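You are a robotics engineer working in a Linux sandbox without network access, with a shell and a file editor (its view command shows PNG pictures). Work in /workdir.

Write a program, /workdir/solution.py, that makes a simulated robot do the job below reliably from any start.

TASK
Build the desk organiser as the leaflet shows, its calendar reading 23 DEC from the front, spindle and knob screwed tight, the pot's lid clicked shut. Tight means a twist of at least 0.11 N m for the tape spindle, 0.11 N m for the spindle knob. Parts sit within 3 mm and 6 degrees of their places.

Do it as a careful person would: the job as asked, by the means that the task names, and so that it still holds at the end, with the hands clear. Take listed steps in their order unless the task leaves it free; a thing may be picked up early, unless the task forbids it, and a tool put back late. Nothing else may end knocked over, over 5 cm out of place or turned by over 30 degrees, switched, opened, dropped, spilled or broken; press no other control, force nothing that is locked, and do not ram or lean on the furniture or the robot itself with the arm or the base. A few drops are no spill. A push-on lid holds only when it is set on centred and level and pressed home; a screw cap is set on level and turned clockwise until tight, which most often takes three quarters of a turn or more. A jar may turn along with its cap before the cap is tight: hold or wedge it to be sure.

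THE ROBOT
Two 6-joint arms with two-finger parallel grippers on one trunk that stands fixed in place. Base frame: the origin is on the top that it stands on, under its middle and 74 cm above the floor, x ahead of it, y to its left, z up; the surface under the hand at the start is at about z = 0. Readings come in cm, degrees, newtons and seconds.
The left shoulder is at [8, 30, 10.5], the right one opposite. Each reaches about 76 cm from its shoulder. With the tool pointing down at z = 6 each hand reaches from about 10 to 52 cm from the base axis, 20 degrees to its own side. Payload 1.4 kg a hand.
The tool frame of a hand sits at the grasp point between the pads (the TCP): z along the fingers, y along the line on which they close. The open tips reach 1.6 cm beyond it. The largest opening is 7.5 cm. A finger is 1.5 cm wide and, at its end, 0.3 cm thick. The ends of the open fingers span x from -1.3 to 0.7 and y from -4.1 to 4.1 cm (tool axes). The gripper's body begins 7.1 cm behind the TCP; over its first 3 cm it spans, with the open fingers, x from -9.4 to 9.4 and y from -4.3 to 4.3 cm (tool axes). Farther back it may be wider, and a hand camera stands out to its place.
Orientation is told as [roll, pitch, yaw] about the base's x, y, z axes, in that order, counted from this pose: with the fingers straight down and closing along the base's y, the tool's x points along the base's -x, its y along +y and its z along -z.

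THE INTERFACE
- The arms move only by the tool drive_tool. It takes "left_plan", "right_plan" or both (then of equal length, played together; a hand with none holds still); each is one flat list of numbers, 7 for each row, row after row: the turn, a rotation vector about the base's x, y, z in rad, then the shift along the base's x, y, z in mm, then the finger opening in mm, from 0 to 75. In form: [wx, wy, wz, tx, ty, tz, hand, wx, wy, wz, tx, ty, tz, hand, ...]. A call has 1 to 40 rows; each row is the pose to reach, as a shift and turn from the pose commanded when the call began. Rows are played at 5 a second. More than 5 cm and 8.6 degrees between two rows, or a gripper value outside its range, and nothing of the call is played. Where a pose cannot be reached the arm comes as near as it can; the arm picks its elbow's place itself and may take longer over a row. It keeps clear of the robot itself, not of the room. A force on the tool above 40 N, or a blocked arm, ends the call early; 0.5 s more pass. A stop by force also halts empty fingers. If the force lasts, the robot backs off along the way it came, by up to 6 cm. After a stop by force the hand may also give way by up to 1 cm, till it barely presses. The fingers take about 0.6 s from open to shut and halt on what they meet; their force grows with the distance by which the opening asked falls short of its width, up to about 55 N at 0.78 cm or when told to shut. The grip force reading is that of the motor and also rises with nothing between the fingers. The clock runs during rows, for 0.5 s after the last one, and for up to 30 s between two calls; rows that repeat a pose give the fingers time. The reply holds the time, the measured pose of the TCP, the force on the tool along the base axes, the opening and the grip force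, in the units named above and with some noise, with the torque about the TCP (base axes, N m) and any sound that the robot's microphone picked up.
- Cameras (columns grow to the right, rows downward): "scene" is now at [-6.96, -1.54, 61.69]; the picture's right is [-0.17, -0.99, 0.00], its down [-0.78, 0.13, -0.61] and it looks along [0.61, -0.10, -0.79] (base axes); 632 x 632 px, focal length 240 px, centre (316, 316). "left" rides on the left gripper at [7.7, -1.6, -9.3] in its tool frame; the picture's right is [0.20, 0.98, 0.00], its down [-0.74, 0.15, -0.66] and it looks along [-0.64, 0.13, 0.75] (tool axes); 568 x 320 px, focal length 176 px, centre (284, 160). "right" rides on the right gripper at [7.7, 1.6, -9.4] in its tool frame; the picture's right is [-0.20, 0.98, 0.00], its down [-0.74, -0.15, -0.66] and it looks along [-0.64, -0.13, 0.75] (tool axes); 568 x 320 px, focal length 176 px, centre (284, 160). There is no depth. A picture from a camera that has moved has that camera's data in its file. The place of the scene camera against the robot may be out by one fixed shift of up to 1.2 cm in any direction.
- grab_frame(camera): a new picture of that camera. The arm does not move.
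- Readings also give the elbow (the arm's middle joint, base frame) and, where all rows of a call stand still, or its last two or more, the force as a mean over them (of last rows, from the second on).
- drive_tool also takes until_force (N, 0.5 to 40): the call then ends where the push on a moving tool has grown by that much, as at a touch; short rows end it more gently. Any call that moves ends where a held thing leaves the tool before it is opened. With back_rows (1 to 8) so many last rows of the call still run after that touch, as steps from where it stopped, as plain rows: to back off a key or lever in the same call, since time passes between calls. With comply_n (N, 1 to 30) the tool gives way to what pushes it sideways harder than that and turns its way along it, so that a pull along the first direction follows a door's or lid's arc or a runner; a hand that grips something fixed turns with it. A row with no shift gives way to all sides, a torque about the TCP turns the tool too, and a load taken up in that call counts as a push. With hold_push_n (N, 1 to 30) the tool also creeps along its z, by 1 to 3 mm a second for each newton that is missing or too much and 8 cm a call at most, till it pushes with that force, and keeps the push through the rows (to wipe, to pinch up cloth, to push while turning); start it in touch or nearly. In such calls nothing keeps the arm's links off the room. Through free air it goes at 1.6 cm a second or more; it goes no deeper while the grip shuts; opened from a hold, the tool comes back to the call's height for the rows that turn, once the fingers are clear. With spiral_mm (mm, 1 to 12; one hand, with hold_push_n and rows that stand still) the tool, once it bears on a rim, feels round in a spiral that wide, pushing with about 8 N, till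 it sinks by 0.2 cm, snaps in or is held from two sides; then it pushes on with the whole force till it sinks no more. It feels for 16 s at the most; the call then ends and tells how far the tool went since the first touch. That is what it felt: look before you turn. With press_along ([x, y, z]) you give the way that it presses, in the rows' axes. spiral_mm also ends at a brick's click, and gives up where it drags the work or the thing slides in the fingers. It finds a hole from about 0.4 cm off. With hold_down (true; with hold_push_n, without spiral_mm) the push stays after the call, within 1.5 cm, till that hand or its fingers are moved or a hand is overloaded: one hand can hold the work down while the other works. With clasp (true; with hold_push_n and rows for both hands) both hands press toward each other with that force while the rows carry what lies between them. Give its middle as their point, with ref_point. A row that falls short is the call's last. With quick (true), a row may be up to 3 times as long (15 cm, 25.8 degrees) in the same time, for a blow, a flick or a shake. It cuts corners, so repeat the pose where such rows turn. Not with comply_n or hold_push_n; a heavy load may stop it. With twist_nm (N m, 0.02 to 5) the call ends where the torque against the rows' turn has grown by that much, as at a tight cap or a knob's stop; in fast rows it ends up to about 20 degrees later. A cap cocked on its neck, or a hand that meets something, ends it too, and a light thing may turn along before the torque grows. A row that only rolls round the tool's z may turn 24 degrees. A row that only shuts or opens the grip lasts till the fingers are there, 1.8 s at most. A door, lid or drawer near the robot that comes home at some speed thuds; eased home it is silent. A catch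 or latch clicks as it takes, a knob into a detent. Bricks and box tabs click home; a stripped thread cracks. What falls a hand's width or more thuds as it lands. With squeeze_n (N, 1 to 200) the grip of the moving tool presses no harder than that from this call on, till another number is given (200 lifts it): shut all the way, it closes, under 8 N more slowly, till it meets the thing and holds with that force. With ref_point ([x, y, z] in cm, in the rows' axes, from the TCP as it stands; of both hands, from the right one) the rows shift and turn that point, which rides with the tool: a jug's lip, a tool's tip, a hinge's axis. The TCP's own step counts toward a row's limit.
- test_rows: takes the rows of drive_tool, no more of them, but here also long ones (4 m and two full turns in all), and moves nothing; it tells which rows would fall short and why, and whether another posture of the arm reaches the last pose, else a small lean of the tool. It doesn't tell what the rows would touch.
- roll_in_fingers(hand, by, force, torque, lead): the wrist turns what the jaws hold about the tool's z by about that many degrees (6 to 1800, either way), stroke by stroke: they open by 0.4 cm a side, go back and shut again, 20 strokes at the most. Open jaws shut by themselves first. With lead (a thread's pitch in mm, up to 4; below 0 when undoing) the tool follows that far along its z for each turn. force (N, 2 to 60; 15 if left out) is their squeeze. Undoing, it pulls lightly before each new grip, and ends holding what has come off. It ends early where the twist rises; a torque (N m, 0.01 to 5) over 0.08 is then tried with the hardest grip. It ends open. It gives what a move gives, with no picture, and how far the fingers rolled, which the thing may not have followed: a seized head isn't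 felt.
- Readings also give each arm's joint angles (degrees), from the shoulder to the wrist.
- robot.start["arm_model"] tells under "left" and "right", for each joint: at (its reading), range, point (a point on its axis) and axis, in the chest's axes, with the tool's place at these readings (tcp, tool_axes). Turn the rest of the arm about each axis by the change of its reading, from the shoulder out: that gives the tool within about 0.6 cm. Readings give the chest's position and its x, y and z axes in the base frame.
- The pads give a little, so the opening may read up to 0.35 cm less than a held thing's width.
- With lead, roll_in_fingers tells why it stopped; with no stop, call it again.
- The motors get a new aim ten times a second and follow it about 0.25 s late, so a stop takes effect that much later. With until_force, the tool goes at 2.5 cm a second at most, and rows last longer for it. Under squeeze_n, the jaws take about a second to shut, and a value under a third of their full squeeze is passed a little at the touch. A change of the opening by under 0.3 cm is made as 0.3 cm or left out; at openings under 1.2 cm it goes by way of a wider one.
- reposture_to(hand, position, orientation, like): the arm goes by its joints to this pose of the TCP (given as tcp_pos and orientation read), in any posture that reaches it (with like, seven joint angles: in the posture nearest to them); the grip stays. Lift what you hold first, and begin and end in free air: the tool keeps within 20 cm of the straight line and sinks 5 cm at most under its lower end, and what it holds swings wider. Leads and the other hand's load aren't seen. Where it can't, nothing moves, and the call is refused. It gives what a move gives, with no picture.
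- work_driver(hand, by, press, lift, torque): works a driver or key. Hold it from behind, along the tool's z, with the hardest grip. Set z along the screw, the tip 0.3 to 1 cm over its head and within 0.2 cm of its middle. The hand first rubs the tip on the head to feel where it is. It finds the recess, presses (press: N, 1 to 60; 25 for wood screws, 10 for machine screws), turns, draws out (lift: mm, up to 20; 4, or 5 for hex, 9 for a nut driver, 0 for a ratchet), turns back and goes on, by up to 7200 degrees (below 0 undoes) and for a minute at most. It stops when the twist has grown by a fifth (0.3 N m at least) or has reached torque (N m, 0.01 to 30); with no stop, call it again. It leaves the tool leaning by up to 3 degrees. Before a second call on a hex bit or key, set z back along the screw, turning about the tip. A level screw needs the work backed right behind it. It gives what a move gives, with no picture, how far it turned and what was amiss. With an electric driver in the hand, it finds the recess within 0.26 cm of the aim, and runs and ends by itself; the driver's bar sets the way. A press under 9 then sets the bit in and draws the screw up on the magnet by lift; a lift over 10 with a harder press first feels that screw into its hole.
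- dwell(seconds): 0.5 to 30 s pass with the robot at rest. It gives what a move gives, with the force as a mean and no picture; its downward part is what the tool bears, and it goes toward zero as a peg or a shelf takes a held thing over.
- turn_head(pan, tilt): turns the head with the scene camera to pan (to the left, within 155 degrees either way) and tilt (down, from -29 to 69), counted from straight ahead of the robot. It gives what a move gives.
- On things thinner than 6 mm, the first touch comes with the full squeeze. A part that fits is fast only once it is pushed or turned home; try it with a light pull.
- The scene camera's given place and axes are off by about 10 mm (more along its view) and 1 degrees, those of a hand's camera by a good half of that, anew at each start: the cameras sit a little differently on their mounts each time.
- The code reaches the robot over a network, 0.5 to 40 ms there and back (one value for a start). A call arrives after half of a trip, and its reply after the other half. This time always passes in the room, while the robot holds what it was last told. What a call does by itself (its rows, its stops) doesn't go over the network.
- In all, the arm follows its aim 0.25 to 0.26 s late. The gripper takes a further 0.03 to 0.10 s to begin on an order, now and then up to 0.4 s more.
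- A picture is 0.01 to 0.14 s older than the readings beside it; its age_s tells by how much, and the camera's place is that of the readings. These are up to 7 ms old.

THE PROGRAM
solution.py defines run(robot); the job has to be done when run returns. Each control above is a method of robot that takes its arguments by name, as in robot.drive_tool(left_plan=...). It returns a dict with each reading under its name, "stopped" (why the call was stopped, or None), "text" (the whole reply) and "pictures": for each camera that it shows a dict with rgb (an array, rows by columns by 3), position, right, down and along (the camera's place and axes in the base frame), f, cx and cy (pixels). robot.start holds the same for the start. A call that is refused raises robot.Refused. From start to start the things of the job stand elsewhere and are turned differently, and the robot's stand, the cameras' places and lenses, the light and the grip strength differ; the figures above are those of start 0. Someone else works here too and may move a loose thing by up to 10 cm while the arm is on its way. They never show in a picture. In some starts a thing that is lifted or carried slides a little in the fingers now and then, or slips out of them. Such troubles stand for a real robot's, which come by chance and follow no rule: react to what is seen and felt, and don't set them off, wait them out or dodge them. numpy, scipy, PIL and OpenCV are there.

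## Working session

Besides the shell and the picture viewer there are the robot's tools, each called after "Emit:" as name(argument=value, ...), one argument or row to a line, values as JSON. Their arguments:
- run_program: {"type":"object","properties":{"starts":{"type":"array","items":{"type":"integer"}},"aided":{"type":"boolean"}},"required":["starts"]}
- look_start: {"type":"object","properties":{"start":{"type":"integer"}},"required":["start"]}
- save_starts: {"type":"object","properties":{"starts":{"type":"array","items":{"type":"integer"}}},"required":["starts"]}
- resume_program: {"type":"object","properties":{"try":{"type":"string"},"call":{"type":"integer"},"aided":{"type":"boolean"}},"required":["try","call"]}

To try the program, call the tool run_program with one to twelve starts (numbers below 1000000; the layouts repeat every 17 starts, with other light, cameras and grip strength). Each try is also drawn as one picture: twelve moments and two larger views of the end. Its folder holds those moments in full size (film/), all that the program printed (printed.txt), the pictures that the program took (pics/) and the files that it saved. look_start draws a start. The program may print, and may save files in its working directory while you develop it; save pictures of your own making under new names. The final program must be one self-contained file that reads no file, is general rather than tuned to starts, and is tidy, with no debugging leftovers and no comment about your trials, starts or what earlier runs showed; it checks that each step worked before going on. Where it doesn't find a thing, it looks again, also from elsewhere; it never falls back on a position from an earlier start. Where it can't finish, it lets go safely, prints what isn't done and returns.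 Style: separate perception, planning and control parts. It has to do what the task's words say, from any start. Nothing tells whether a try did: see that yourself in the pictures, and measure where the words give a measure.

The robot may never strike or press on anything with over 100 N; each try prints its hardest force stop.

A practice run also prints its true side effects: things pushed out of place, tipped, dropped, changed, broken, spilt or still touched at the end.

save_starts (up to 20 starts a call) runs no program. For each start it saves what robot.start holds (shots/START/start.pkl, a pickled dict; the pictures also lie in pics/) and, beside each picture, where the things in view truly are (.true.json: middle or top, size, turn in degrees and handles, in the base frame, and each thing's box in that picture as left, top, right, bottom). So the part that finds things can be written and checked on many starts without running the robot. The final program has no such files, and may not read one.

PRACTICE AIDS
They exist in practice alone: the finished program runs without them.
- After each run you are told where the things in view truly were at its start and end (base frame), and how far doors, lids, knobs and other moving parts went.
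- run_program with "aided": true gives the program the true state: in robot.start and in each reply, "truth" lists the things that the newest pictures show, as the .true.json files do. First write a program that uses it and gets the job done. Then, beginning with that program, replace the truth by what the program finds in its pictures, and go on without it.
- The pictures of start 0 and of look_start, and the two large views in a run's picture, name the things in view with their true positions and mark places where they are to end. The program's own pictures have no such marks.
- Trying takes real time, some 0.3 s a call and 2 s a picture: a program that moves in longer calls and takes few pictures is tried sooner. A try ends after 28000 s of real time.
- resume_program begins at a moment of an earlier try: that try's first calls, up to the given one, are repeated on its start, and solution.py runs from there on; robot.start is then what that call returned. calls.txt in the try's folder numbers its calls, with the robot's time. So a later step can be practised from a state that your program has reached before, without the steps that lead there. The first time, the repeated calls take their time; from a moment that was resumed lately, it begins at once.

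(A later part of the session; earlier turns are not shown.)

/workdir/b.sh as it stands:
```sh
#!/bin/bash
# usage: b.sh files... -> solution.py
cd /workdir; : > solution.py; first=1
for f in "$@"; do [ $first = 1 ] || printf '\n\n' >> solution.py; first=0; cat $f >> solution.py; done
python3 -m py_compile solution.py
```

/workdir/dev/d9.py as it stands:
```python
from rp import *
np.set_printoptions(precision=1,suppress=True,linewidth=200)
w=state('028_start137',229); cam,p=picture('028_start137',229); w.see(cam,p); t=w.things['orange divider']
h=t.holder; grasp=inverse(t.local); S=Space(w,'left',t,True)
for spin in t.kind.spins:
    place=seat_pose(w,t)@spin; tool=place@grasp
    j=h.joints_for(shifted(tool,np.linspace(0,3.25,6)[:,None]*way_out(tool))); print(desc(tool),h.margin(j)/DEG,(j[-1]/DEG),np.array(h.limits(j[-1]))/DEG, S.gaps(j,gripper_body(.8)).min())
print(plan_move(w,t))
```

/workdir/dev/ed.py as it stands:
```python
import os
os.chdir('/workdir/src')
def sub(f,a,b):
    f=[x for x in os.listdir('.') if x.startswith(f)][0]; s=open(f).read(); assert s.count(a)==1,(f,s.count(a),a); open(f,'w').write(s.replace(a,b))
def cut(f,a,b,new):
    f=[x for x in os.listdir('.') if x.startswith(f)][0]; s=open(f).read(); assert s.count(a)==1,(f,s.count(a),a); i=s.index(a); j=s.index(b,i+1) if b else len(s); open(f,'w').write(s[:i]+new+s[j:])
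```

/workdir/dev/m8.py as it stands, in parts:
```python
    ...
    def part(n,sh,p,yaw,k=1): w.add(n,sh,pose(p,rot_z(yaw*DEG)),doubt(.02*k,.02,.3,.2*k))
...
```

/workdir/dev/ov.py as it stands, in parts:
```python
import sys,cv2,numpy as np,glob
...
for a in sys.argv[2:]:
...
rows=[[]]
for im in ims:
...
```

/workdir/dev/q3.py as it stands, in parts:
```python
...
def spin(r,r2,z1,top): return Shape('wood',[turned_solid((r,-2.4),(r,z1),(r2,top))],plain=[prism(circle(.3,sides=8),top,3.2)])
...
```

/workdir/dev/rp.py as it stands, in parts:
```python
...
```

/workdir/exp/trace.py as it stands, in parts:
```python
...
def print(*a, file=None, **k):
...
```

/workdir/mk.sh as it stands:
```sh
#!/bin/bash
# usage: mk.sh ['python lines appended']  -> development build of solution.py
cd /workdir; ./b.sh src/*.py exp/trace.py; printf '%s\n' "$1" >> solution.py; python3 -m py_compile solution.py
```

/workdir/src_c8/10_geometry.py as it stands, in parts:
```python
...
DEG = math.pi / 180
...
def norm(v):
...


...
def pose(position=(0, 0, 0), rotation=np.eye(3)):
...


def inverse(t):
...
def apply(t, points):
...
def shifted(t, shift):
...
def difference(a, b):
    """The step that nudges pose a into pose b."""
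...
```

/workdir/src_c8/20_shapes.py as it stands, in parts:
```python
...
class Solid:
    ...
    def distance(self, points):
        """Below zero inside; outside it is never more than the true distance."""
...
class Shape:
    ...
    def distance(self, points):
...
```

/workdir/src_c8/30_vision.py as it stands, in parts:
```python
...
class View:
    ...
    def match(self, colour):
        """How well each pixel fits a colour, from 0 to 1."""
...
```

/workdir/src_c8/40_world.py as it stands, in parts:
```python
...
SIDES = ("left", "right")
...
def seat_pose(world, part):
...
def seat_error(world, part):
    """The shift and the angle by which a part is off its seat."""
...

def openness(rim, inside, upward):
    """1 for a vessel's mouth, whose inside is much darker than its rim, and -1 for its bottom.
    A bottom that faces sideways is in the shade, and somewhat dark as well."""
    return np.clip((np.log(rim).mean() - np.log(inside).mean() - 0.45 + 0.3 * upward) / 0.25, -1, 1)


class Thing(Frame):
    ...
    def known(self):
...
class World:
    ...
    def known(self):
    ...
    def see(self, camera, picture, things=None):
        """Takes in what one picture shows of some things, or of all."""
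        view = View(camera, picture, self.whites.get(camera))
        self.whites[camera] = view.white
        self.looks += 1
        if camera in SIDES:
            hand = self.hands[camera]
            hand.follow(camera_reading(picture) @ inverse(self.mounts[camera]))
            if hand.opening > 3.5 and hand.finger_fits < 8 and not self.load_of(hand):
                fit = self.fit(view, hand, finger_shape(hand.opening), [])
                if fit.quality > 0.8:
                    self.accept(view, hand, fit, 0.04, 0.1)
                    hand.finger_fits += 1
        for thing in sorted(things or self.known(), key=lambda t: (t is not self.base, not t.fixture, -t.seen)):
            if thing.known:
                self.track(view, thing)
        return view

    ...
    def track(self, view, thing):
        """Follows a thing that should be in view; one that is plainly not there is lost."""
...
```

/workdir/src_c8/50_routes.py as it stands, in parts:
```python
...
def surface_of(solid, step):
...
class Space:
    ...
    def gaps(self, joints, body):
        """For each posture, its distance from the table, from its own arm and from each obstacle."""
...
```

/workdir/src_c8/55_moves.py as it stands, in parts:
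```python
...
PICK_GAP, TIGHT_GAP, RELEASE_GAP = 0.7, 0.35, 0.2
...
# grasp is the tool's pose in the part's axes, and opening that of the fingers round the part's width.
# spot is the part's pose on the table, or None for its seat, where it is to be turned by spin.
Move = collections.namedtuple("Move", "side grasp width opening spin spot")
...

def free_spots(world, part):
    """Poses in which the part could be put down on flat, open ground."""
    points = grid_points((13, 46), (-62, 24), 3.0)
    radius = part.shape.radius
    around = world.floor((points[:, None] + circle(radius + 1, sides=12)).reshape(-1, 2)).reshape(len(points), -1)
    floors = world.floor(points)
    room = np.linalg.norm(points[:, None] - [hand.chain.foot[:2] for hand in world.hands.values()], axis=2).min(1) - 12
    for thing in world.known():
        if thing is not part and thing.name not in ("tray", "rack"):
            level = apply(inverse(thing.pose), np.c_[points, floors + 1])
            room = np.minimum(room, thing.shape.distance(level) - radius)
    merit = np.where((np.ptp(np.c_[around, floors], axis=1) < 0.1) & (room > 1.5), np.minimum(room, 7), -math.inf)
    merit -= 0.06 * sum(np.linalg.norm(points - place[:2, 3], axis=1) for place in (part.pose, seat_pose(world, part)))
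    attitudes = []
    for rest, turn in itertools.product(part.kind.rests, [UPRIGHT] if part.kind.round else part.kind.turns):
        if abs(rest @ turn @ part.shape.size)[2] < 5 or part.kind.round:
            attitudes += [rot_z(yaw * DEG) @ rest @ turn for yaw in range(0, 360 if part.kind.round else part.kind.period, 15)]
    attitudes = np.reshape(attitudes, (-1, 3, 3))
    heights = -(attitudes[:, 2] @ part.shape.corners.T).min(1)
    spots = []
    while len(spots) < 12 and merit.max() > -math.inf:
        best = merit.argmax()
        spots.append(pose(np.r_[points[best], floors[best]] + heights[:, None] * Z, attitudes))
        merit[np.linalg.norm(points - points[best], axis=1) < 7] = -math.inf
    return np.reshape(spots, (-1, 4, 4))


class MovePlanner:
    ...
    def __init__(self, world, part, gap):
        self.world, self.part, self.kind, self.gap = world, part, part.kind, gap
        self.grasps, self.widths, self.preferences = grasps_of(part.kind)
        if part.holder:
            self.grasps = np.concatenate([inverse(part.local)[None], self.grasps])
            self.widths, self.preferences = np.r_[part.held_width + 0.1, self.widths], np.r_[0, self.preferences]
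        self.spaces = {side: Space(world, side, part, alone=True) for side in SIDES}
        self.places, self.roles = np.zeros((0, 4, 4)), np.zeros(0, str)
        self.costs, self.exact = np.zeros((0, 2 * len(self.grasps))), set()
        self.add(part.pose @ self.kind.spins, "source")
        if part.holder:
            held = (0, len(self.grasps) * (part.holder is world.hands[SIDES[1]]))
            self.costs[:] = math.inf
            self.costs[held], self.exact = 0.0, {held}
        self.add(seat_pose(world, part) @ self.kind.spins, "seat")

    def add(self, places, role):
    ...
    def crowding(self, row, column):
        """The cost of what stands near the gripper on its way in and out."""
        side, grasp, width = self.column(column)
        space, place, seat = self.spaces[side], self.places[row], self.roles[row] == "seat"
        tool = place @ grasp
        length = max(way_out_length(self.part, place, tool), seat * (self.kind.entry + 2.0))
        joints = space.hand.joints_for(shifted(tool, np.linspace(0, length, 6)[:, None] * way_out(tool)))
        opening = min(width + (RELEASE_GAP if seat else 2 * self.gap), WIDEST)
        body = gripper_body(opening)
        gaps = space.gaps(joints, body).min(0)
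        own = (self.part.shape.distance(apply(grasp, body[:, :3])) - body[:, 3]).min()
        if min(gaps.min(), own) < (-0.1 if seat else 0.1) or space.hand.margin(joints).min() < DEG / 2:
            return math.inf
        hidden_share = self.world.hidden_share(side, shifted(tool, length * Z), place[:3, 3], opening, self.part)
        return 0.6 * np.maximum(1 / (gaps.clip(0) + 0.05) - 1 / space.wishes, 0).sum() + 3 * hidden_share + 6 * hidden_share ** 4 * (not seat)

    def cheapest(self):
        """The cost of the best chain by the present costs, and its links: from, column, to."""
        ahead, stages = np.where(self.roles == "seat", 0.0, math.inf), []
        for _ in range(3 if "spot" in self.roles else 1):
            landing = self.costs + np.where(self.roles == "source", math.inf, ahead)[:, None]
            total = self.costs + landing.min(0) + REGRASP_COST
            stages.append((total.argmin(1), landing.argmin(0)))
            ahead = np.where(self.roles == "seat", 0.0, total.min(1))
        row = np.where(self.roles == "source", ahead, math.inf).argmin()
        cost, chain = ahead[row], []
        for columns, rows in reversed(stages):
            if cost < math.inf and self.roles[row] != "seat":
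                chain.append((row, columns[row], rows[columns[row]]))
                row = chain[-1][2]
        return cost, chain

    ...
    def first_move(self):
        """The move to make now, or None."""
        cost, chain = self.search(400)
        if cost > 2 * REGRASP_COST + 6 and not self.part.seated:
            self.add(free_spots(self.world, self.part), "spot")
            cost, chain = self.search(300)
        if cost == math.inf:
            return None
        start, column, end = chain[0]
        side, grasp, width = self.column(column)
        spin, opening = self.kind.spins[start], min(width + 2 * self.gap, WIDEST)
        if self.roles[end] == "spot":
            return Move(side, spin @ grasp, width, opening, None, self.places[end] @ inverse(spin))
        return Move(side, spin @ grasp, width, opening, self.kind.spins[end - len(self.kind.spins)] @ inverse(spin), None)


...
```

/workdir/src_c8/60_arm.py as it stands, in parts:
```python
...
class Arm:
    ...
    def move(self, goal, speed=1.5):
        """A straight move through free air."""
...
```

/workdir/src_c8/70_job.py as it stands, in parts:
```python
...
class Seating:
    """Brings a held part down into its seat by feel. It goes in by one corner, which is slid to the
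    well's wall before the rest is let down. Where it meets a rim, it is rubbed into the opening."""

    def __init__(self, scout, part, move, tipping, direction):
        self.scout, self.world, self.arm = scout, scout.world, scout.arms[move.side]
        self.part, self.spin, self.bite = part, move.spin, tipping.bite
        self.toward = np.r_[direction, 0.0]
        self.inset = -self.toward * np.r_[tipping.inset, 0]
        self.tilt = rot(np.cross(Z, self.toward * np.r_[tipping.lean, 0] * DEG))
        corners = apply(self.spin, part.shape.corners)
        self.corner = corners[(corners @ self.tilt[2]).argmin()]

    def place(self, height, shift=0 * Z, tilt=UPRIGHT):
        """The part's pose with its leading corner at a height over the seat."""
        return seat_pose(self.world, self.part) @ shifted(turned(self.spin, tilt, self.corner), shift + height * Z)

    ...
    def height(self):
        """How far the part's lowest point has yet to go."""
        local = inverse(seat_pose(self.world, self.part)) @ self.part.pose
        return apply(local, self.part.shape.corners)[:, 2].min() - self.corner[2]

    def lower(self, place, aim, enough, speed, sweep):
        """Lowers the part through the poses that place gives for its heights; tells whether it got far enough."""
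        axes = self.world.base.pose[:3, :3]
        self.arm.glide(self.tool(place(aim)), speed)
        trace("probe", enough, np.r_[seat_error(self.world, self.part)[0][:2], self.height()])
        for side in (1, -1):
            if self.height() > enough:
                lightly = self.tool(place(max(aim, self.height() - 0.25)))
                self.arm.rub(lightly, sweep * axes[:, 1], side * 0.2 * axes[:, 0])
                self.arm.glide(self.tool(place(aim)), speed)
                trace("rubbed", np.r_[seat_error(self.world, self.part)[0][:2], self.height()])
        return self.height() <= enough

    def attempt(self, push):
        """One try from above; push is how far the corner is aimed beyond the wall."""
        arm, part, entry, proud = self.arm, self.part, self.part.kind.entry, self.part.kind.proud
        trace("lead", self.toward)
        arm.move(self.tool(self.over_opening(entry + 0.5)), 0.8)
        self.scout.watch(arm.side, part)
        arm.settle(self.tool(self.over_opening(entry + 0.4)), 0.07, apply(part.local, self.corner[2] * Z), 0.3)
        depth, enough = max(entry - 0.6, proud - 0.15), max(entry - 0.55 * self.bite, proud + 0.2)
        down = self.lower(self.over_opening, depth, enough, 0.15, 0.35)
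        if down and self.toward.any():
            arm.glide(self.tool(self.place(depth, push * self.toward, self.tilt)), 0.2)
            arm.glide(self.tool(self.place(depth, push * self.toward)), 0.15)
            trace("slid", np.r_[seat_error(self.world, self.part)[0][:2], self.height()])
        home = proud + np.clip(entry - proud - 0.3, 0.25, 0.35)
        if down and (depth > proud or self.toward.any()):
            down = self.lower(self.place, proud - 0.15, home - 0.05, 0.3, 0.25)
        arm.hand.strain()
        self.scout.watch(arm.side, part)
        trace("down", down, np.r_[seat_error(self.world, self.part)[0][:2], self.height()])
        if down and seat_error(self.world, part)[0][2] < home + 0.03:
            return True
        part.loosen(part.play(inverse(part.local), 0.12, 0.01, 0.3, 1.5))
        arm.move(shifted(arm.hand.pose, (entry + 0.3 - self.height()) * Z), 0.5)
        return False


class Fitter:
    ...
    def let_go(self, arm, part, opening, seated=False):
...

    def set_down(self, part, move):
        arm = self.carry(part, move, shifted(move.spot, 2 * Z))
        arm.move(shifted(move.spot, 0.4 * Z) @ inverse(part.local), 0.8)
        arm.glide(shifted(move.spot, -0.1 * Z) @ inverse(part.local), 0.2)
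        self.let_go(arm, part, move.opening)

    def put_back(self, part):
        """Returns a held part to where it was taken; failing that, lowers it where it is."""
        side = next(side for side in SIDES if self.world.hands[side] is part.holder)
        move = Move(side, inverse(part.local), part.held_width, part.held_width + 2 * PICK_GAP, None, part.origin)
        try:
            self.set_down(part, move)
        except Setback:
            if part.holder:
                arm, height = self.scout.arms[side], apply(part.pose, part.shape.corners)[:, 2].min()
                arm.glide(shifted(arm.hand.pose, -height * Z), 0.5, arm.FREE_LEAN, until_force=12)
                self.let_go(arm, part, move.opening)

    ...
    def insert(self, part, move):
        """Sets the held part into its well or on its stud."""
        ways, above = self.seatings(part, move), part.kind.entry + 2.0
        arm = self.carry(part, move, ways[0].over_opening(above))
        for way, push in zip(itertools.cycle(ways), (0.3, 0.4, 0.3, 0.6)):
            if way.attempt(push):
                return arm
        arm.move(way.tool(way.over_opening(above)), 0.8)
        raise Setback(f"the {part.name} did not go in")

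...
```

View /workdir/v/a.png

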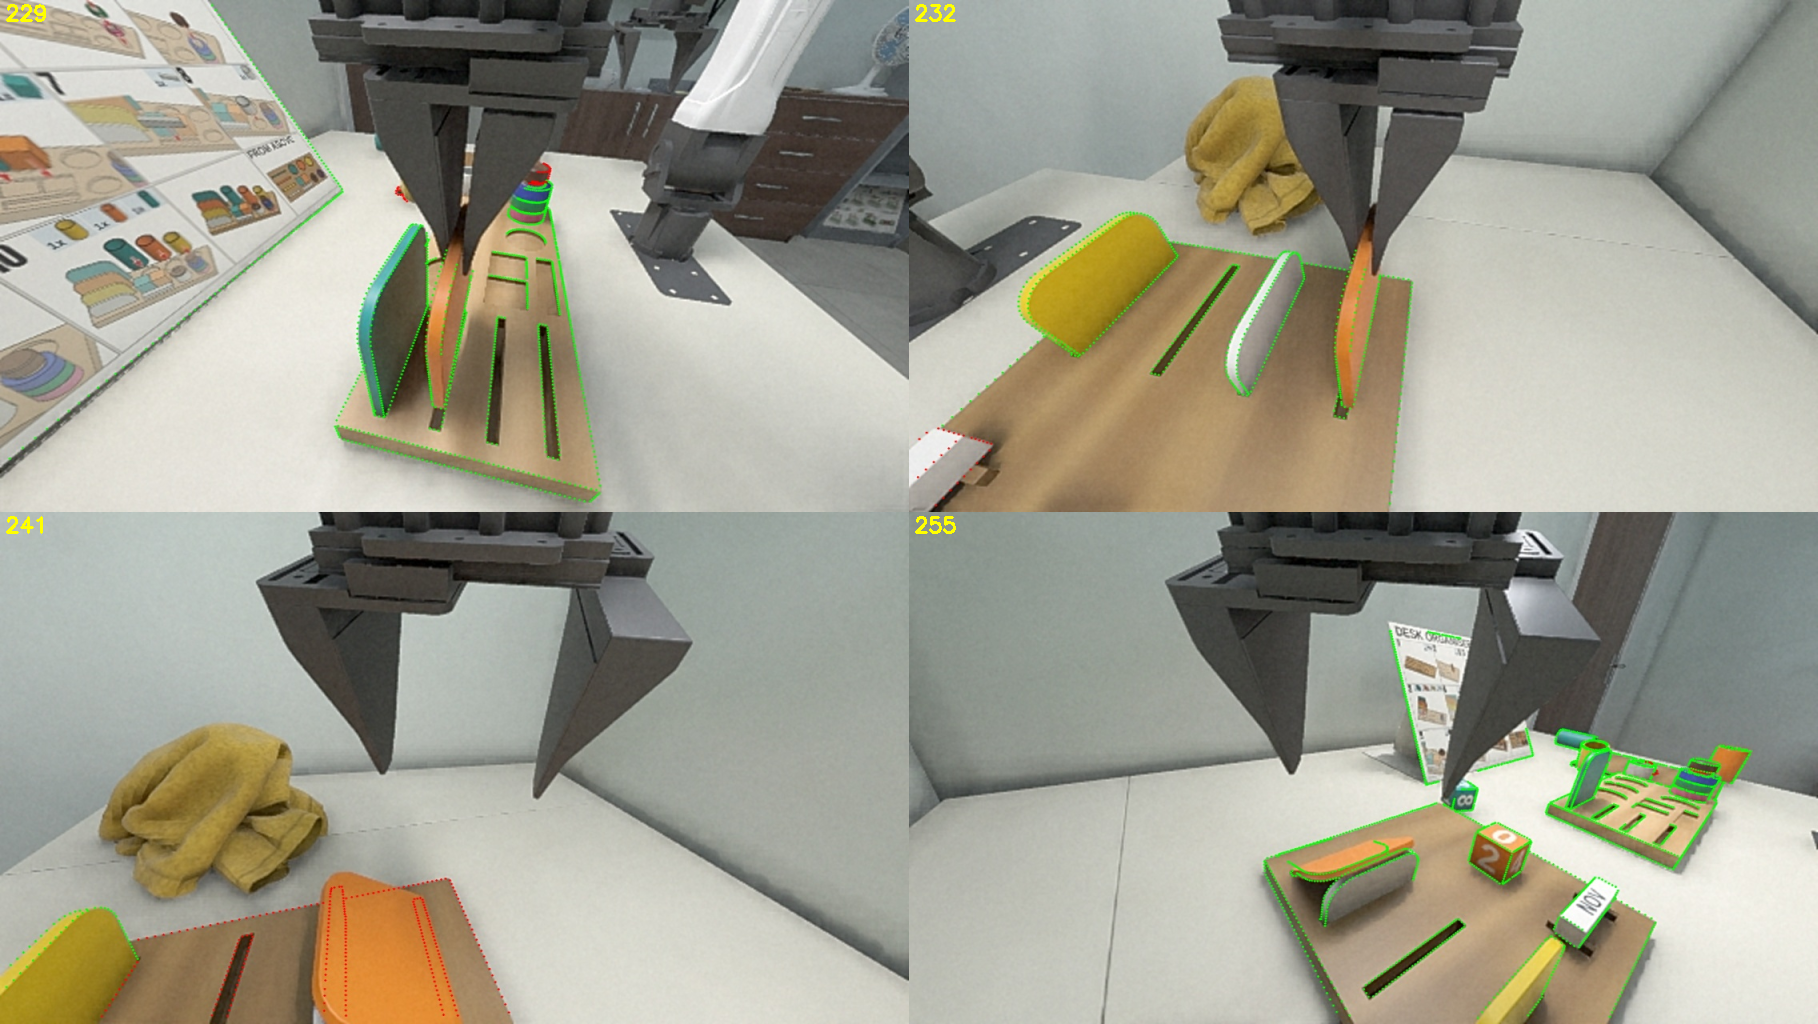

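```bash
cd /workdir/dev; cat > e2.py <<'EOF'
from ed import *
sub('40','''def openness(rim''','''def capped(world, part):
    """Whether a part is done and has its lid on it or just over it, whose edges would be taken for its rim."""
    return part.done and any(norm(seat_error(world, lid)[0]) < 2 for lid in world.known() if lid.kind.carrier == part.name)


def openness(rim''')
sub('40','''            if thing.known:
                self.track(view, thing)''','''            if thing.known and not capped(self, thing):
                self.track(view, thing)''')
sub('55','''def free_spots(world, part):''','''def free_slots(world, part):
    """Poses in which the part could be put back into the rack."""
    others = [thing for thing in world.known() if not thing.fixture and thing is not part]
    points = surface_of(part.shape.solids[0], 1.2)
    slots = [world.things["rack"].pose @ slot for slot in part.kind.slots]
    return np.reshape([slot @ part.kind.spins for slot in slots
                       if all(thing.shape.distance(apply(inverse(thing.pose) @ slot, points)).min() > 1 for thing in others)], (-1, 4, 4))


def free_spots(world, part):''')
sub('55','''self.add(free_spots(self.world, self.part), "spot")''','''self.add((free_slots if self.kind.slots else free_spots)(self.world, self.part), "spot")''')
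sub('55','''# spot is the part's pose on the table, or None''','''# spot is the part's pose on the table or in the rack, or None''')
cut('55','''        if min(gaps.min(), own) <''','''    def cheapest''','''        # A grasp that is already made may count on the tipping by which the part goes in.
        margin, least = space.hand.margin(joints).min(), -6 * DEG if self.part.holder and grasp is self.grasps[0] else DEG / 2
        if min(gaps.min(), own) < (-0.1 if seat else 0.1) or margin < least:
            return math.inf
        hidden_share = self.world.hidden_share(side, shifted(tool, length * Z), place[:3, 3], opening, self.part)
        cost = 0.6 * np.maximum(1 / (gaps.clip(0) + 0.05) - 1 / space.wishes, 0).sum() + 3 * hidden_share
        return cost + (3 * DEG / max(margin, DEG) if seat else 6 * hidden_share ** 4)

''')
sub('55','''-6 * DEG if self.part.holder and grasp is self.grasps[0] else DEG / 2''','''-7 * DEG if seat and column == self.held else DEG / 2''')
sub('55','''        if part.holder:
            held = (0, len(self.grasps) * (part.holder is world.hands[SIDES[1]]))
            self.costs[:] = math.inf
            self.costs[held], self.exact = 0.0, {held}
''','''        self.held = len(self.grasps) * (part.holder is world.hands[SIDES[1]]) if part.holder else None
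        if part.holder:
            self.costs[:] = math.inf
            self.costs[0, self.held], self.exact = 0.0, {(0, self.held)}
''')
# Seating into a slot of the rack
sub('70','''    """Brings a held part down into its seat by feel. It goes in by one corner, which is slid to the
    well's wall before the rest is let down. Where it meets a rim, it is rubbed into the opening."""''',
'''    """Brings a held part down into its seat, or a slot of the rack, by feel. It goes in by one corner, which is
    slid to the well's wall before the rest is let down. Where it meets a rim, it is rubbed into the opening."""''')
sub('70','''        self.part, self.spin, self.bite = part, move.spin, tipping.bite
''','''        self.part, self.spot, self.spin, self.bite = part, move.spot, move.spin, tipping.bite
''')
sub('70','''    def place(self, height, shift''','''    def seat(self):
        return seat_pose(self.world, self.part) if self.spot is None else self.spot

    def place(self, height, shift''')
sub('70','return seat_pose(self.world, self.part) @ shifted(turned','return self.seat() @ shifted(turned')
sub('70','''        local = inverse(seat_pose(self.world, self.part)) @ self.part.pose
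        return apply(local, self.part.shape.corners)[:, 2].min() - self.corner[2]''','''        return apply(inverse(self.seat()) @ self.part.pose, self.part.shape.corners)[:, 2].min() - self.corner[2]''')
sub('70','axes = self.world.base.pose[:3, :3]','axes = self.seat()[:3, :3]')
sub('70','if down and seat_error(self.world, part)[0][2] < home + 0.03:','if down and difference(self.seat(), part.pose)[2] < home + 0.03:')
sub('55','return Move(side, spin @ grasp, width, opening, None, self.places[end] @ inverse(spin))','return Move(side, spin @ grasp, width, opening, np.eye(4), self.places[end] @ inverse(spin))')
sub('55','''# spot is the part's pose on the table or in the rack, or None for its seat, where it is to be turned by spin.''','''# The part is to be turned by spin against its spot: a pose on the table or in the rack, or None for its seat.''')
sub('70','part.held_width + 2 * PICK_GAP, None, part.origin)','part.held_width + 2 * PICK_GAP, np.eye(4), part.origin)')
sub('70','''    def set_down(self, part, move):
''','''    def set_down(self, part, move):
        if part.kind.slots:
            return self.let_go(self.insert(part, move), part, move.opening)
''')
sub('70','"""Sets the held part into its well or on its stud."""','"""Sets the held part into its well or slot, or on its stud."""')
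EOF
python3 e2.py; export OMP_NUM_THREADS=1; python3 d9.py | tail -12 | cut -c1-150;  R=$(ls ../runs | grep '^023');  python3 p3.py $R > /tmp/p3_after2.txt; diff <(tr ';' '\n' < /tmp/p3_after.txt | sed 's/ [0-9]*s$//') <(tr ';' '\n' < /tmp/p3_after2.txt| sed 's/ [0-9]*s$//') | grep '^[<>]' | tr '\n' ' '
```

```text
[29.9 -6.9  8.4] lean  5 yaw  89 [-26.6 -26.6 -26.6 -26.6 -26.6 -26.6] [ -54.8   34.6   61.1   89.8   -2.7 -143.1] [[-120.   -60.    33.2  -86.2  -69.
 [ 120.    99.5  160.    87.5   70.   117. ]] 1.163538915931852
[29.8 -7.5  8.4] lean  5 yaw -91 [ 4.6  2.8  0.9 -1.2 -3.5 -6.6] [-59.7  50.9  32.7  93.6   2.6  31.9] [[-120.   -60.    35.7  -87.   -69.8 -116.5]
 [ 119.9   98.2  160.    87.    70.   117. ]] 1.1735265641262398
Move(side='left', grasp=array([[ 1. , -0. , -0.1, -0.3],
       [-0. , -1. , -0. ,  0. ],
       [-0.1,  0. , -1. ,  3.6],
       [ 0. ,  0. ,  0. ,  1. ]]), width=np.float64(0.61), opening=np.float64(2.01), spin=array([[-1., -0.,  0.,  0.],
       [ 0., -1.,  0.,  0.],
       [ 0.,  0.,  1.,  0.],
       [ 0.,  0.,  0.,  1.]]), spot=None)
<  yellow divider l0>0 (-1,0)x1 >  yellow divider l7>8 (1,0)x2 <  white divider l0>0 (-1,0)x1 >  white divider l7>8 (1,0)x2 < 023_start37 teal divider l15>15 (-1,0)x1 <  orange divider l7>8 (-1,0)x1 > 023_start37 teal divider l23>23 (-1,0)x2 >  orange divider l15>15 (-1,0)x2 <  white divider l0>0 (-1,0)x1 <  teal cube l0>0 l45>45 l8>7 (1,-1)x3 >  white divider l7>8 (1,0)x2 >  teal cube l0>0 l45>45 r23>22 (-1,-1)x3 < 023_start44 teal divider l15>15 (-1,0)x1 <  orange divider l8>7 (-1,0)x1 > 023_start44 teal divider l23>22 (-1,0)x2 >  orange divider l15>15 (-1,0)x2 <  teal cup r0>0 (1,0)x3 >  teal cup r8>8 (1,0)x3 <  white divider l0>0 (-1,0)x1 >  white divider l7>8 (1,0)x2 <  month bar l7>8 (-1,-1)x3 >  month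 bar l15>15 (1,-1)x3 <  yellow divider l0>0 (-1,0)x1 <  white divider l0>0 (-1,0)x1 >  yellow divider l7>8 (-1,0)x2 >  white divider l7>8 (1,0)x2 <  orange cube l0>0 r0>0 (1,1)x3 >  orange cube l0>0 r15>15 (0,1)x3 <  teal cup r1>0 (1,0)x3 >  teal cup r7>7 (1,0)x3 <  orange divider l8>8 (-1,0)x1 >  orange divider l15>15 (-1,0)x2 <  white divider l0>0 (-1,0)x1 >  white divider l7>8 (1,0)x2 <  orange cube l0>0 r0>0 (1,1)x3 >  orange cube l0>0 r15>15 (0,1)x3 <  teal cube l15>15 (-1,-1)x3 <  orange cube l0>0 r0>0 (1,1)x3 >  teal cube r15>15 (1,1)x3 >  orange cube l0>0 r15>15 (0,1)x3 <  yellow divider l0>0 (-1,0)x1 >  yellow divider l7>8 (-1,0)x2 < 023_start98 teal divider l15>15 (-1,0)x1 > 023_start98 teal divider l23>23 (-1,0)x2 <  white divider l0>0 (-1,0)x1 >  white divider l8>8 (1,0)x2 <  teal divider l15>15 (-1,0)x1 <  orange divider l8>7 (-1,0)x1 >  teal divider l22>22 (-1,0)x2 >  orange divider l15>15 (-1,0)x2 
```

```bash
cd /workdir; ./mk.sh 'ONLY=["divider"]; CLOCK=700
def HOOK(job):
    f = job.fitter
    for part in job.parts:
        job.scout.locate(part); move = plan_move(job.world, part); trace_move(f, part, move)
        f.pick(part, move); f.carry(part, move, f.seatings(part, move)[0].over_opening(3.25)); f.put_back(part)
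        trace("back", difference(part.origin, part.pose))
    job.assemble(); job.finish()'
```

```text
(no output)
```

Emit:
run_program(
  starts=[137,126,123],
)

```text
start 137: the program ran to its end; ended at 474 s after 246 calls; force stops 0; side effects: none; picture: runs/029_start137/film.png
truly, at the start (base frame, cm): organiser base middle [27.5, -17.0, 1.5], turned -90.0 degrees; letter divider middle [34.3, 32.0, 2.9], turned -90.0 degrees; letter divider middle [23.1, 32.0, 3.7], turned -90.0 degrees; letter divider middle [39.9, 32.0, 4.4], turned -90.0 degrees; letter divider middle [28.7, 32.0, 5.2], turned -90.0 degrees; pencil cup middle [49.7, -57.4, 2.4], turned 86.0 degrees; pencil cup middle [21.2, -59.7, 4.6], turned 95.0 degrees; pencil cup middle [39.3, -34.9, 3.6], turned -65.0 degrees; date cube middle [43.1, 8.7, 1.8], turned 159.0 degrees; date cube middle [31.0, 19.0, 3.4], turned 0.0 degrees; month bar middle [23.5, 19.0, 3.1], turned -90.0 degrees; clip pot middle [31.5, -39.2, 2.4], turned 90.0 degrees; tape roll middle [43.4, -64.8, 0.8], turned 67.0 degrees; tape roll middle [23.7, -40.5, 1.6], turned 90.0 degrees; tape roll middle [40.1, -48.4, 1.6], turned 90.0 degrees; clip pot lid middle [31.5, -45.4, 2.1], turned 90.0 degrees
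truly, at the end (base frame, cm): organiser base middle [27.5, -17.0, 1.5], turned -90.0 degrees; letter divider middle [22.7, -6.5, 3.3], turned 90.0 degrees; letter divider middle [25.9, -6.5, 4.1], turned 90.0 degrees; letter divider middle [29.1, -6.5, 4.8], turned 90.0 degrees; letter divider middle [32.3, -6.5, 5.6], turned 90.0 degrees; pencil cup middle [49.7, -57.4, 2.4], turned 86.0 degrees; pencil cup middle [21.2, -59.7, 4.6], turned 95.0 degrees; pencil cup middle [39.3, -34.9, 3.6], turned -65.0 degrees; date cube middle [43.1, 8.7, 1.8], turned 159.0 degrees; date cube middle [31.0, 19.0, 3.4], turned 0.0 degrees; month bar middle [23.5, 19.0, 3.1], turned -90.0 degrees; clip pot middle [31.5, -39.2, 2.4], turned 90.0 degrees; tape roll middle [43.4, -64.8, 0.8], turned 67.0 degrees; tape roll middle [23.7, -40.5, 1.6], turned 90.0 degrees; tape roll middle [40.1, -48.4, 1.6], turned 90.0 degrees; clip pot lid middle [31.5, -45.4, 2.1], turned 90.0 degrees
calls 246 t 473 rubs 6;

start 126: the program ran to its end; ended at 532 s after 269 calls; force stops 0; side effects: none; picture: runs/029_start126/film.png
truly, at the start (base frame, cm): organiser base middle [26.2, -15.9, 1.5], turned -96.0 degrees; letter divider middle [29.3, 32.0, 2.9], turned -90.0 degrees; letter divider middle [18.1, 32.0, 3.7], turned -90.0 degrees; letter divider middle [34.9, 32.0, 4.4], turned -90.0 degrees; letter divider middle [23.7, 32.0, 5.2], turned -90.0 degrees; pencil cup middle [32.4, -48.0, 5.3], turned 90.0 degrees; pencil cup middle [32.5, -40.0, 3.8], turned 90.0 degrees; date cube middle [42.6, 25.0, 1.8], turned 57.0 degrees; date cube middle [26.0, 19.0, 3.4], turned 0.0 degrees; month bar middle [18.5, 19.0, 3.1], turned -90.0 degrees; clip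 pot middle [24.7, -38.7, 2.4], turned 90.0 degrees; tape roll middle [19.1, -65.7, 0.8], turned -166.0 degrees; tape roll middle [29.1, -65.8, 0.8], turned 123.0 degrees; tape roll middle [16.0, -46.6, 1.6], turned -177.0 degrees; clip pot lid middle [24.6, -44.9, 2.1], turned 90.0 degrees; tape spindle middle [24.6, -51.1, 3.8], turned 90.0 degrees
truly, at the end (base frame, cm): organiser base middle [26.2, -15.9, 1.5], turned -96.0 degrees; letter divider middle [22.6, -4.9, 3.3], turned 84.0 degrees; letter divider middle [25.8, -5.3, 4.1], turned -96.0 degrees; letter divider middle [29.0, -5.6, 4.8], turned 84.0 degrees; letter divider middle [32.1, -6.0, 5.6], turned -97.0 degrees; pencil cup middle [32.4, -48.0, 5.3], turned 90.0 degrees; pencil cup middle [17.0, -38.3, 4.6], turned -50.0 degrees; pencil cup middle [32.5, -40.0, 3.8], turned 90.0 degrees; date cube middle [42.6, 25.0, 1.8], turned 57.0 degrees; date cube middle [26.0, 19.0, 3.4], turned 0.0 degrees; month bar middle [18.5, 19.0, 3.1], turned -90.0 degrees; clip pot middle [24.7, -38.7, 2.4], turned 90.0 degrees; tape roll middle [19.1, -65.7, 0.8], turned -166.0 degrees; tape roll middle [29.1, -65.8, 0.8], turned 123.0 degrees; tape roll middle [16.0, -46.6, 1.6], turned -177.0 degrees; clip pot lid middle [24.6, -44.9, 2.1], turned 90.0 degrees
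calls 269 t 531 rubs 2; 143 teal divider was not made out; 178 orange divider has slid in fingers

start 123: the program ran to its end; ended at 428 s after 227 calls; force stops 0; side effects: none; picture: runs/029_start123/film.png
truly, at the start (base frame, cm): organiser base middle [29.3, -18.0, 1.5], turned -88.0 degrees; letter divider middle [32.0, 33.2, 2.9], turned -85.0 degrees; letter divider middle [20.8, 32.3, 3.7], turned -85.0 degrees; letter divider middle [37.6, 33.7, 4.4], turned -85.0 degrees; letter divider middle [26.4, 32.8, 5.2], turned -85.0 degrees; pencil cup middle [22.2, -55.3, 5.3], turned -133.0 degrees; pencil cup middle [41.8, -48.2, 4.6], turned 97.0 degrees; pencil cup middle [40.5, -39.1, 3.8], turned 79.0 degrees; date cube middle [45.4, 14.3, 1.8], turned 82.0 degrees; date cube middle [29.7, 20.0, 3.4], turned 5.0 degrees; month bar middle [22.2, 19.4, 3.1], turned -85.0 degrees; clip pot middle [31.5, -39.2, 2.4], turned 90.0 degrees; tape roll middle [36.6, -65.7, 0.8], turned -26.0 degrees; tape roll middle [20.7, -45.0, 1.6], turned 103.0 degrees; tape roll middle [25.2, -65.2, 0.8], turned -152.0 degrees; clip pot lid middle [31.5, -45.4, 2.1], turned 90.0 degrees
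truly, at the end (base frame, cm): organiser base middle [29.3, -18.0, 1.5], turned -88.0 degrees; letter divider middle [24.1, -7.7, 3.3], turned 92.0 degrees; letter divider middle [27.3, -7.5, 4.1], turned 92.0 degrees; letter divider middle [30.5, -7.4, 4.8], turned 92.0 degrees; letter divider middle [33.7, -7.4, 5.6], turned 92.0 degrees; pencil cup middle [22.2, -55.3, 5.3], turned -133.0 degrees; pencil cup middle [41.8, -48.2, 4.6], turned 97.0 degrees; pencil cup middle [40.5, -39.1, 3.8], turned 79.0 degrees; date cube middle [45.4, 14.3, 1.8], turned 82.0 degrees; date cube middle [29.5, 20.0, 3.4], turned 5.0 degrees; month bar middle [22.1, 19.3, 3.1], turned -85.0 degrees; clip pot middle [31.5, -39.2, 2.4], turned 90.0 degrees; tape roll middle [36.6, -65.7, 0.8], turned -26.0 degrees; tape roll middle [20.7, -45.0, 1.6], turned 103.0 degrees; tape roll middle [25.2, -65.2, 0.8], turned -152.0 degrees; clip pot lid middle [31.5, -45.4, 2.1], turned 90.0 degrees
calls 227 t 427 rubs 1;
```

```bash
cd /workdir; for s in 137 126 123; do echo == $s; grep -E "back|rubbed|SETB|probe 0.89|probe 0.3 " runs/029_start$s/log.txt | cut -c1-70 | tr -s ' ' | tr '\n' '|'; echo; done;  grep -B12 -A8 "not made out" runs/029_start126/log.txt | cut -c1-150
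```

```text
== 137
 probe 0.89 [-38.75 -3.58 0.78]| probe 0.3 [-38.56 -3.61 0.11]| back [ 0.04 0.08 0.03 -0. -0. 0. ]| probe 0.89 [-38.8 10.91 1.25]| rubbed [-38.75 10.81 0.74]| probe 0.3 [-38.62 10.79 0.08]| back [-0.01 0.05 -0. 0. 0. 0.01]| probe 0.89 [-38.86 -2.61 1.17]| rubbed [-38.84 -2.6 1.16]| rubbed [-38.85 -2.84 0.52]| probe 0.3 [-38.56 -2.81 0.04]| back [-0.05 0.03 -0.07 0. -0. 0. ]| probe 0.89 [-38.93 11.79 1.4 ]| rubbed [-38.9 11.84 1.39]| rubbed [-38.92 11.85 1.38]| probe 0.89 [-38.13 11.61 0.7 ]| probe 0.3 [-38.49 11.62 0.02]| back [ 0.02 0.04 -0.07 -0. -0.01 -0.01]| probe 0.89 [0.22 0. 0.79]| probe 0.3 [-0.03 -0.01 0.05]| probe 0.89 [-0.33 0.01 0.57]| probe 0.3 [0.13 0.07 0.04]| probe 0.89 [0.3 0.05 0.45]| probe 0.3 [ 0.08 0.02 -0.02]| probe 0.89 [-0.28 0.07 1.05]| rubbed [-0.38 0.03 0.67]| probe 0.3 [ 0.16 0.01 -0.04]|
== 126
 probe 0.89 [-37.15 -12.56 0.62]| probe 0.3 [-36.96 -12.59 0.07]| back [-0.31 -0.05 -0.22 -0. 0.01 -0.01]| probe 0.89 [-38.39 1.71 0.5 ]| probe 0.3 [-38.12 1.77 0.17]| back [-0.04 0.05 0.18 -0.01 0. 0.01]| probe 0.89 [-36.48 -11.67 0.46]| probe 0.3 [-36.25 -11.66 0.02]| back [-0.05 -0.02 0.07 0. -0. 0. ]| probe 0.89 [-38. 2.78 1.16]| rubbed [-37.94 2.57 0.65]| probe 0.3 [-37.56 2.6 0.01]| back [-0.08 0.05 -0.05 -0.01 0. -0. ]| SETBACK the teal divider was not made out| probe 0.89 [0.17 0.03 0.72]| probe 0.3 [ 0.06 -0.02 0.04]| SETBACK the orange divider has slid in the fingers| probe 0.89 [0.26 0.01 0.45]| probe 0.3 [ 0.05 0.06 -0.2 ]| probe 0.89 [-37.66 5.1 0.57]| probe 0.3 [-38.01 5.03 0.03]| probe 0.89 [0.29 0.03 0.61]| probe 0.3 [0.08 0.06 0.02]| probe 0.89 [-0.35 0.11 0.97]| rubbed [-0.41 0.08 0.77]| probe 0.3 [0.11 0.05 0.01]|
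== 123
 probe 0.89 [-40.18 -5.68 0.68]| probe 0.3 [-40.4 -5.72 -0.07]| back [-0.05 -0.18 -0.06 0. -0. -0. ]| probe 0.89 [-41.03 8.58 0.57]| probe 0.3 [-40.96 8.6 -0.08]| back [-0.06 -0.11 -0.09 0. -0. 0. ]| probe 0.89 [-40.43 -5.03 0.69]| probe 0.3 [-40.2 -4.95 -0.11]| back [-0.05 -0.11 -0.13 -0. 0.01 -0.01]| probe 0.89 [-41.16 9.34 0.68]| probe 0.3 [-40.76 9.4 -0.13]| back [-0.1 -0.09 -0.12 0. 0.01 0. ]| probe 0.89 [ 0.19 -0.04 0.76]| probe 0.3 [-0.04 -0.05 -0.05]| probe 0.89 [ 0.25 -0.04 0.72]| probe 0.3 [-0.07 -0.04 0.09]| probe 0.89 [0.39 0.14 1.19]| rubbed [ 0.27 -0.03 0.67]| probe 0.3 [-0.1 -0.1 0.1]| probe 0.89 [ 0.37 -0.03 0.55]| probe 0.3 [-0.02 -0.02 0.02]|
  probe 0.3 [-37.56   2.6    0.01]
  look 138 scene 
  scene True True [ 0.   -0.01  0.    0.09 -0.37 -0.15] [-37.57   2.67  -0.3 ]
  look 139 left 
  held True False [-0.02 -0.01 -0.02  0.17 -0.25 -0.2 ] [-37.64   2.77  -0.39]
  down True [-37.64   2.77  -0.05]
  look 141 left 
  released True [-37.61   2.74  -0.41] 6.28
  back [-0.08  0.05 -0.05 -0.01  0.   -0.  ]
MOVE call 141 cpu 12 teal divider left [23.9 32.2  8.9] lean15 yaw91 -> [32.  -5.8  9.2] lean15 yaw-96 seat
  look 143 left 
  pick teal divider seen False [-0.    0.01 -0.  ] [ 0. -0. -0.]
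  SETBACK the teal divider was not made out
  view teal divider [23.74 32.21  5.11] left
  look 146 left 
MOVE call 146 cpu 12 teal divider left [23.9 32.3  8.9] lean16 yaw-89 -> [31.9 -5.8  9.2] lean15 yaw-96 seat
  look 148 left 
  pick teal divider seen True [-0.   -0.01  0.  ] [-0.11  0.03 -0.08]
  settle [-0.13 -0.13 -0.11] [ 0.72 -0.17 -0.34]
  settle [ 0.03  0.14 -0.13] [-0.24  0.23 -0.17]
  settle [0.1  0.01 0.01] [-0.27 -0.15  0.08]
```

```bash
cd /workdir; cat > dev/slides.py <<'EOF'
import glob,re,sys,os,numpy as np
tot=0;n=0
for d in sorted(sum((glob.glob('/workdir/runs/%s*'%p) for p in sys.argv[1:]),[])):
    if not os.path.exists(d+'/log.txt'): continue
    cur=None; out=[]; vals=[]; moves=0
    for l in list(open(d+'/log.txt'))+['MOVE call 0 cpu 0 x left x seat']:
        m=re.match(r'MOVE call (\d+) cpu \d+ (.*?) (left|right) .* (seat|spot)$',l)
        if m:
            if vals and np.linalg.norm(vals[0])>.25: out.append('%s %.2f'%(cur,np.linalg.norm(vals[0])))
            cur=m[2]; vals=[]; moves+=1
        m=re.match(r'  held True \w+ \[(.*?)\]',l)
        if m: vals.append(np.array(m[1].split(),float)[:3])
    n+=1; tot+=bool(out)
    if out: print(d[14:].replace('_start','/'),moves,', '.join(out).replace('divider','div'))
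print(tot,n)
EOF
python3 dev/slides.py 016 020 023 028
```

```text
016/19 20 orange div 0.55
016/23 15 teal cube 0.56, teal cube 0.55
016/31 22 orange div 0.50, orange div 0.34
016/32 21 orange div 0.35, orange div 0.33
016/35 29 pink roll 0.28
020/37 21 teal div 1.13
020/43 20 white div 0.48
020/44 22 yellow div 0.52
020/48 29 green roll 0.32
020/58 12 orange div 0.43, orange div 0.45
023/100 23 orange cup 0.39
023/37 24 yellow div 0.55, yellow div 0.49
023/44 21 yellow div 0.66, yellow div 0.45, orange cube 1.23
023/93 21 teal cup 1.33, teal cup 1.36
023/97 21 orange div 0.38, yellow div 0.52, yellow div 0.32, white div 0.56, white div 0.47
028/120 24 white div 0.79, white div 0.74, teal cube 0.45, orange cube 0.37
028/125 21 yellow div 0.34
028/126 23 spindle 0.34, teal cup 0.71, teal cup 0.73, orange cup 0.59, orange cup 0.63, yellow cup 2.54, yellow cup 2.55
028/128 21 teal div 0.67, teal div 0.67, yellow div 0.34, orange cube 0.74, orange cube 0.74
028/136 19 green roll 0.32, teal cup 1.88
028/137 9 orange div 0.70
21 48
```

```bash
cd /workdir; sed -n '/^MOVE call .* teal cup/,$p' runs/028_start126/log.txt | grep -E "MOVE|held|SETB|gripped" | cut -c1-120; sed -n '/^MOVE call .* teal cup/,$p' runs/028_start136/log.txt | grep -E "MOVE|held|SETB|gripped|probe" | head -12| cut -c1-120; python3 dev/ov.py 028_start126 c 540 547 549  >/dev/null; ls runs/028_start126/o05[3-5]*
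```

```text
MOVE call 499 cpu 43 teal cup right [ 32.1 -48.1   8.2] lean0 yaw-80 -> [ 29.1 -15.8   8.8] lean0 yaw132 seat
  gripped 4.65 4.8
  held True True [-0.02  0.08 -0.71  0.48 -0.03  0.  ] [ 0.55 -0.02  2.22]
  SETBACK the teal cup has slid in the fingers
MOVE call 507 cpu 44 teal cup right [ 28.9 -16.7  11.5] lean7 yaw132 -> [ 29.1 -15.8   9.3] lean0 yaw-68 seat
  held True True [-0.02  0.07 -0.73  0.45  0.15 -0.  ] [0.65 0.01 2.89]
  held True True [-0.02  0.08 -0.74  0.59  0.27 -0.  ] [ 0.31 -0.01  1.4 ]
  held True True [-0.03  0.08 -0.72  0.65  0.39  0.  ] [ 0.09 -0.06 -0.03]
MOVE call 519 cpu 45 orange cup right [ 16.6 -38.4   6.7] lean0 yaw10 -> [ 28.3 -21.9   7.3] lean0 yaw-48 seat
  gripped 4.7 4.8
  held True True [ 0.07  0.01 -0.59 -0.26 -0.03  0.  ] [0.51 0.11 2.38]
  SETBACK the orange cup has slid in the fingers
MOVE call 526 cpu 46 orange cup right [ 28.2 -22.7  10.2] lean8 yaw-48 -> [ 28.3 -21.8   7.8] lean0 yaw-98 seat
  held True False [ 0.08  0.01 -0.62 -0.22 -0.17  0.  ] [ 0.46 -0.11  2.83]
  held True True [ 0.08  0.   -0.62 -0.31 -0.1   0.  ] [0.15 0.   1.4 ]
  held True True [ 0.08 -0.01 -0.61 -0.4   0.09 -0.  ] [-0.01 -0.03 -0.02]
MOVE call 540 cpu 47 yellow cup right [ 32.1 -40.1   5.2] lean0 yaw-110 -> [ 27.4 -28.1   5.8] lean0 yaw-48 seat
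  gripped 4.65 4.8
  held True True [-0.12 -0.26 -2.52 -2.5   1.57  0.  ] [0.69 0.72 0.83]
  SETBACK the yellow cup has slid in the fingers
MOVE call 547 cpu 48 yellow cup right [ 27.7 -29.    9. ] lean7 yaw-48 -> [ 27.5 -28.3   8.2] lean3 yaw102 seat
  held True True [-0.12 -0.28 -2.53 -2.56  1.4  -0.  ] [ 0.02 -0.53  2.68]
  held True True [-0.12 -0.29 -2.54 -2.56  1.34 -0.  ] [ 0.06 -0.06  1.18]
  held True True [-0.11 -0.28 -2.54 -2.65  1.32 -0.  ] [ 0.05 -0.06 -0.03]
MOVE call 398 cpu 36 teal cup right [ 37.8 -49.4   8.2] lean0 yaw70 -> [ 30.7 -18.    8.8] lean0 yaw128 seat
  gripped 4.65 4.8
  held False True [0. 0. 0. 0. 0. 0.] [ 0.54 -0.28  2.92]
  held True True [-0.04 -0.   -1.88  2.25 -1.07  0.  ] [ 0.35 -0.04  0.69]
  probe 0.47 [0.36 0.04 0.47]
  probe 0.3 [-0.03  0.02  0.35]
  held True True [ 0.11  0.19 -2.35  2.21 -1.01  0.  ] [-0.15 -0.12 -0.11]
  held True True [ 0.1   0.19 -2.34  2.08 -0.87  0.  ] [0.16 0.14 1.31]
  probe 0.47 [0.26 0.21 0.08]
  probe 0.3 [-0.05 -0.06 -0.07]
  held True True [ 0.11  0.2  -2.36  2.19 -0.89  0.  ] [-0.05 -0.14 -0.12]
MOVE call 432 cpu 39 orange cup right [ 40.4 -61.4   6.7] lean8 yaw70 -> [ 30.6 -24.3   7.2] lean8 yaw-92 seat
runs/028_start126/o0530.jpg
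runs/028_start126/o0538.jpg
runs/028_start126/o0540.jpg
runs/028_start126/o0542.jpg
runs/028_start126/o0547.jpg
runs/028_start126/o0549.jpg
runs/028_start126/o0551.jpg
runs/028_start126/o0557.jpg
runs/028_start126/o0559.jpg
```

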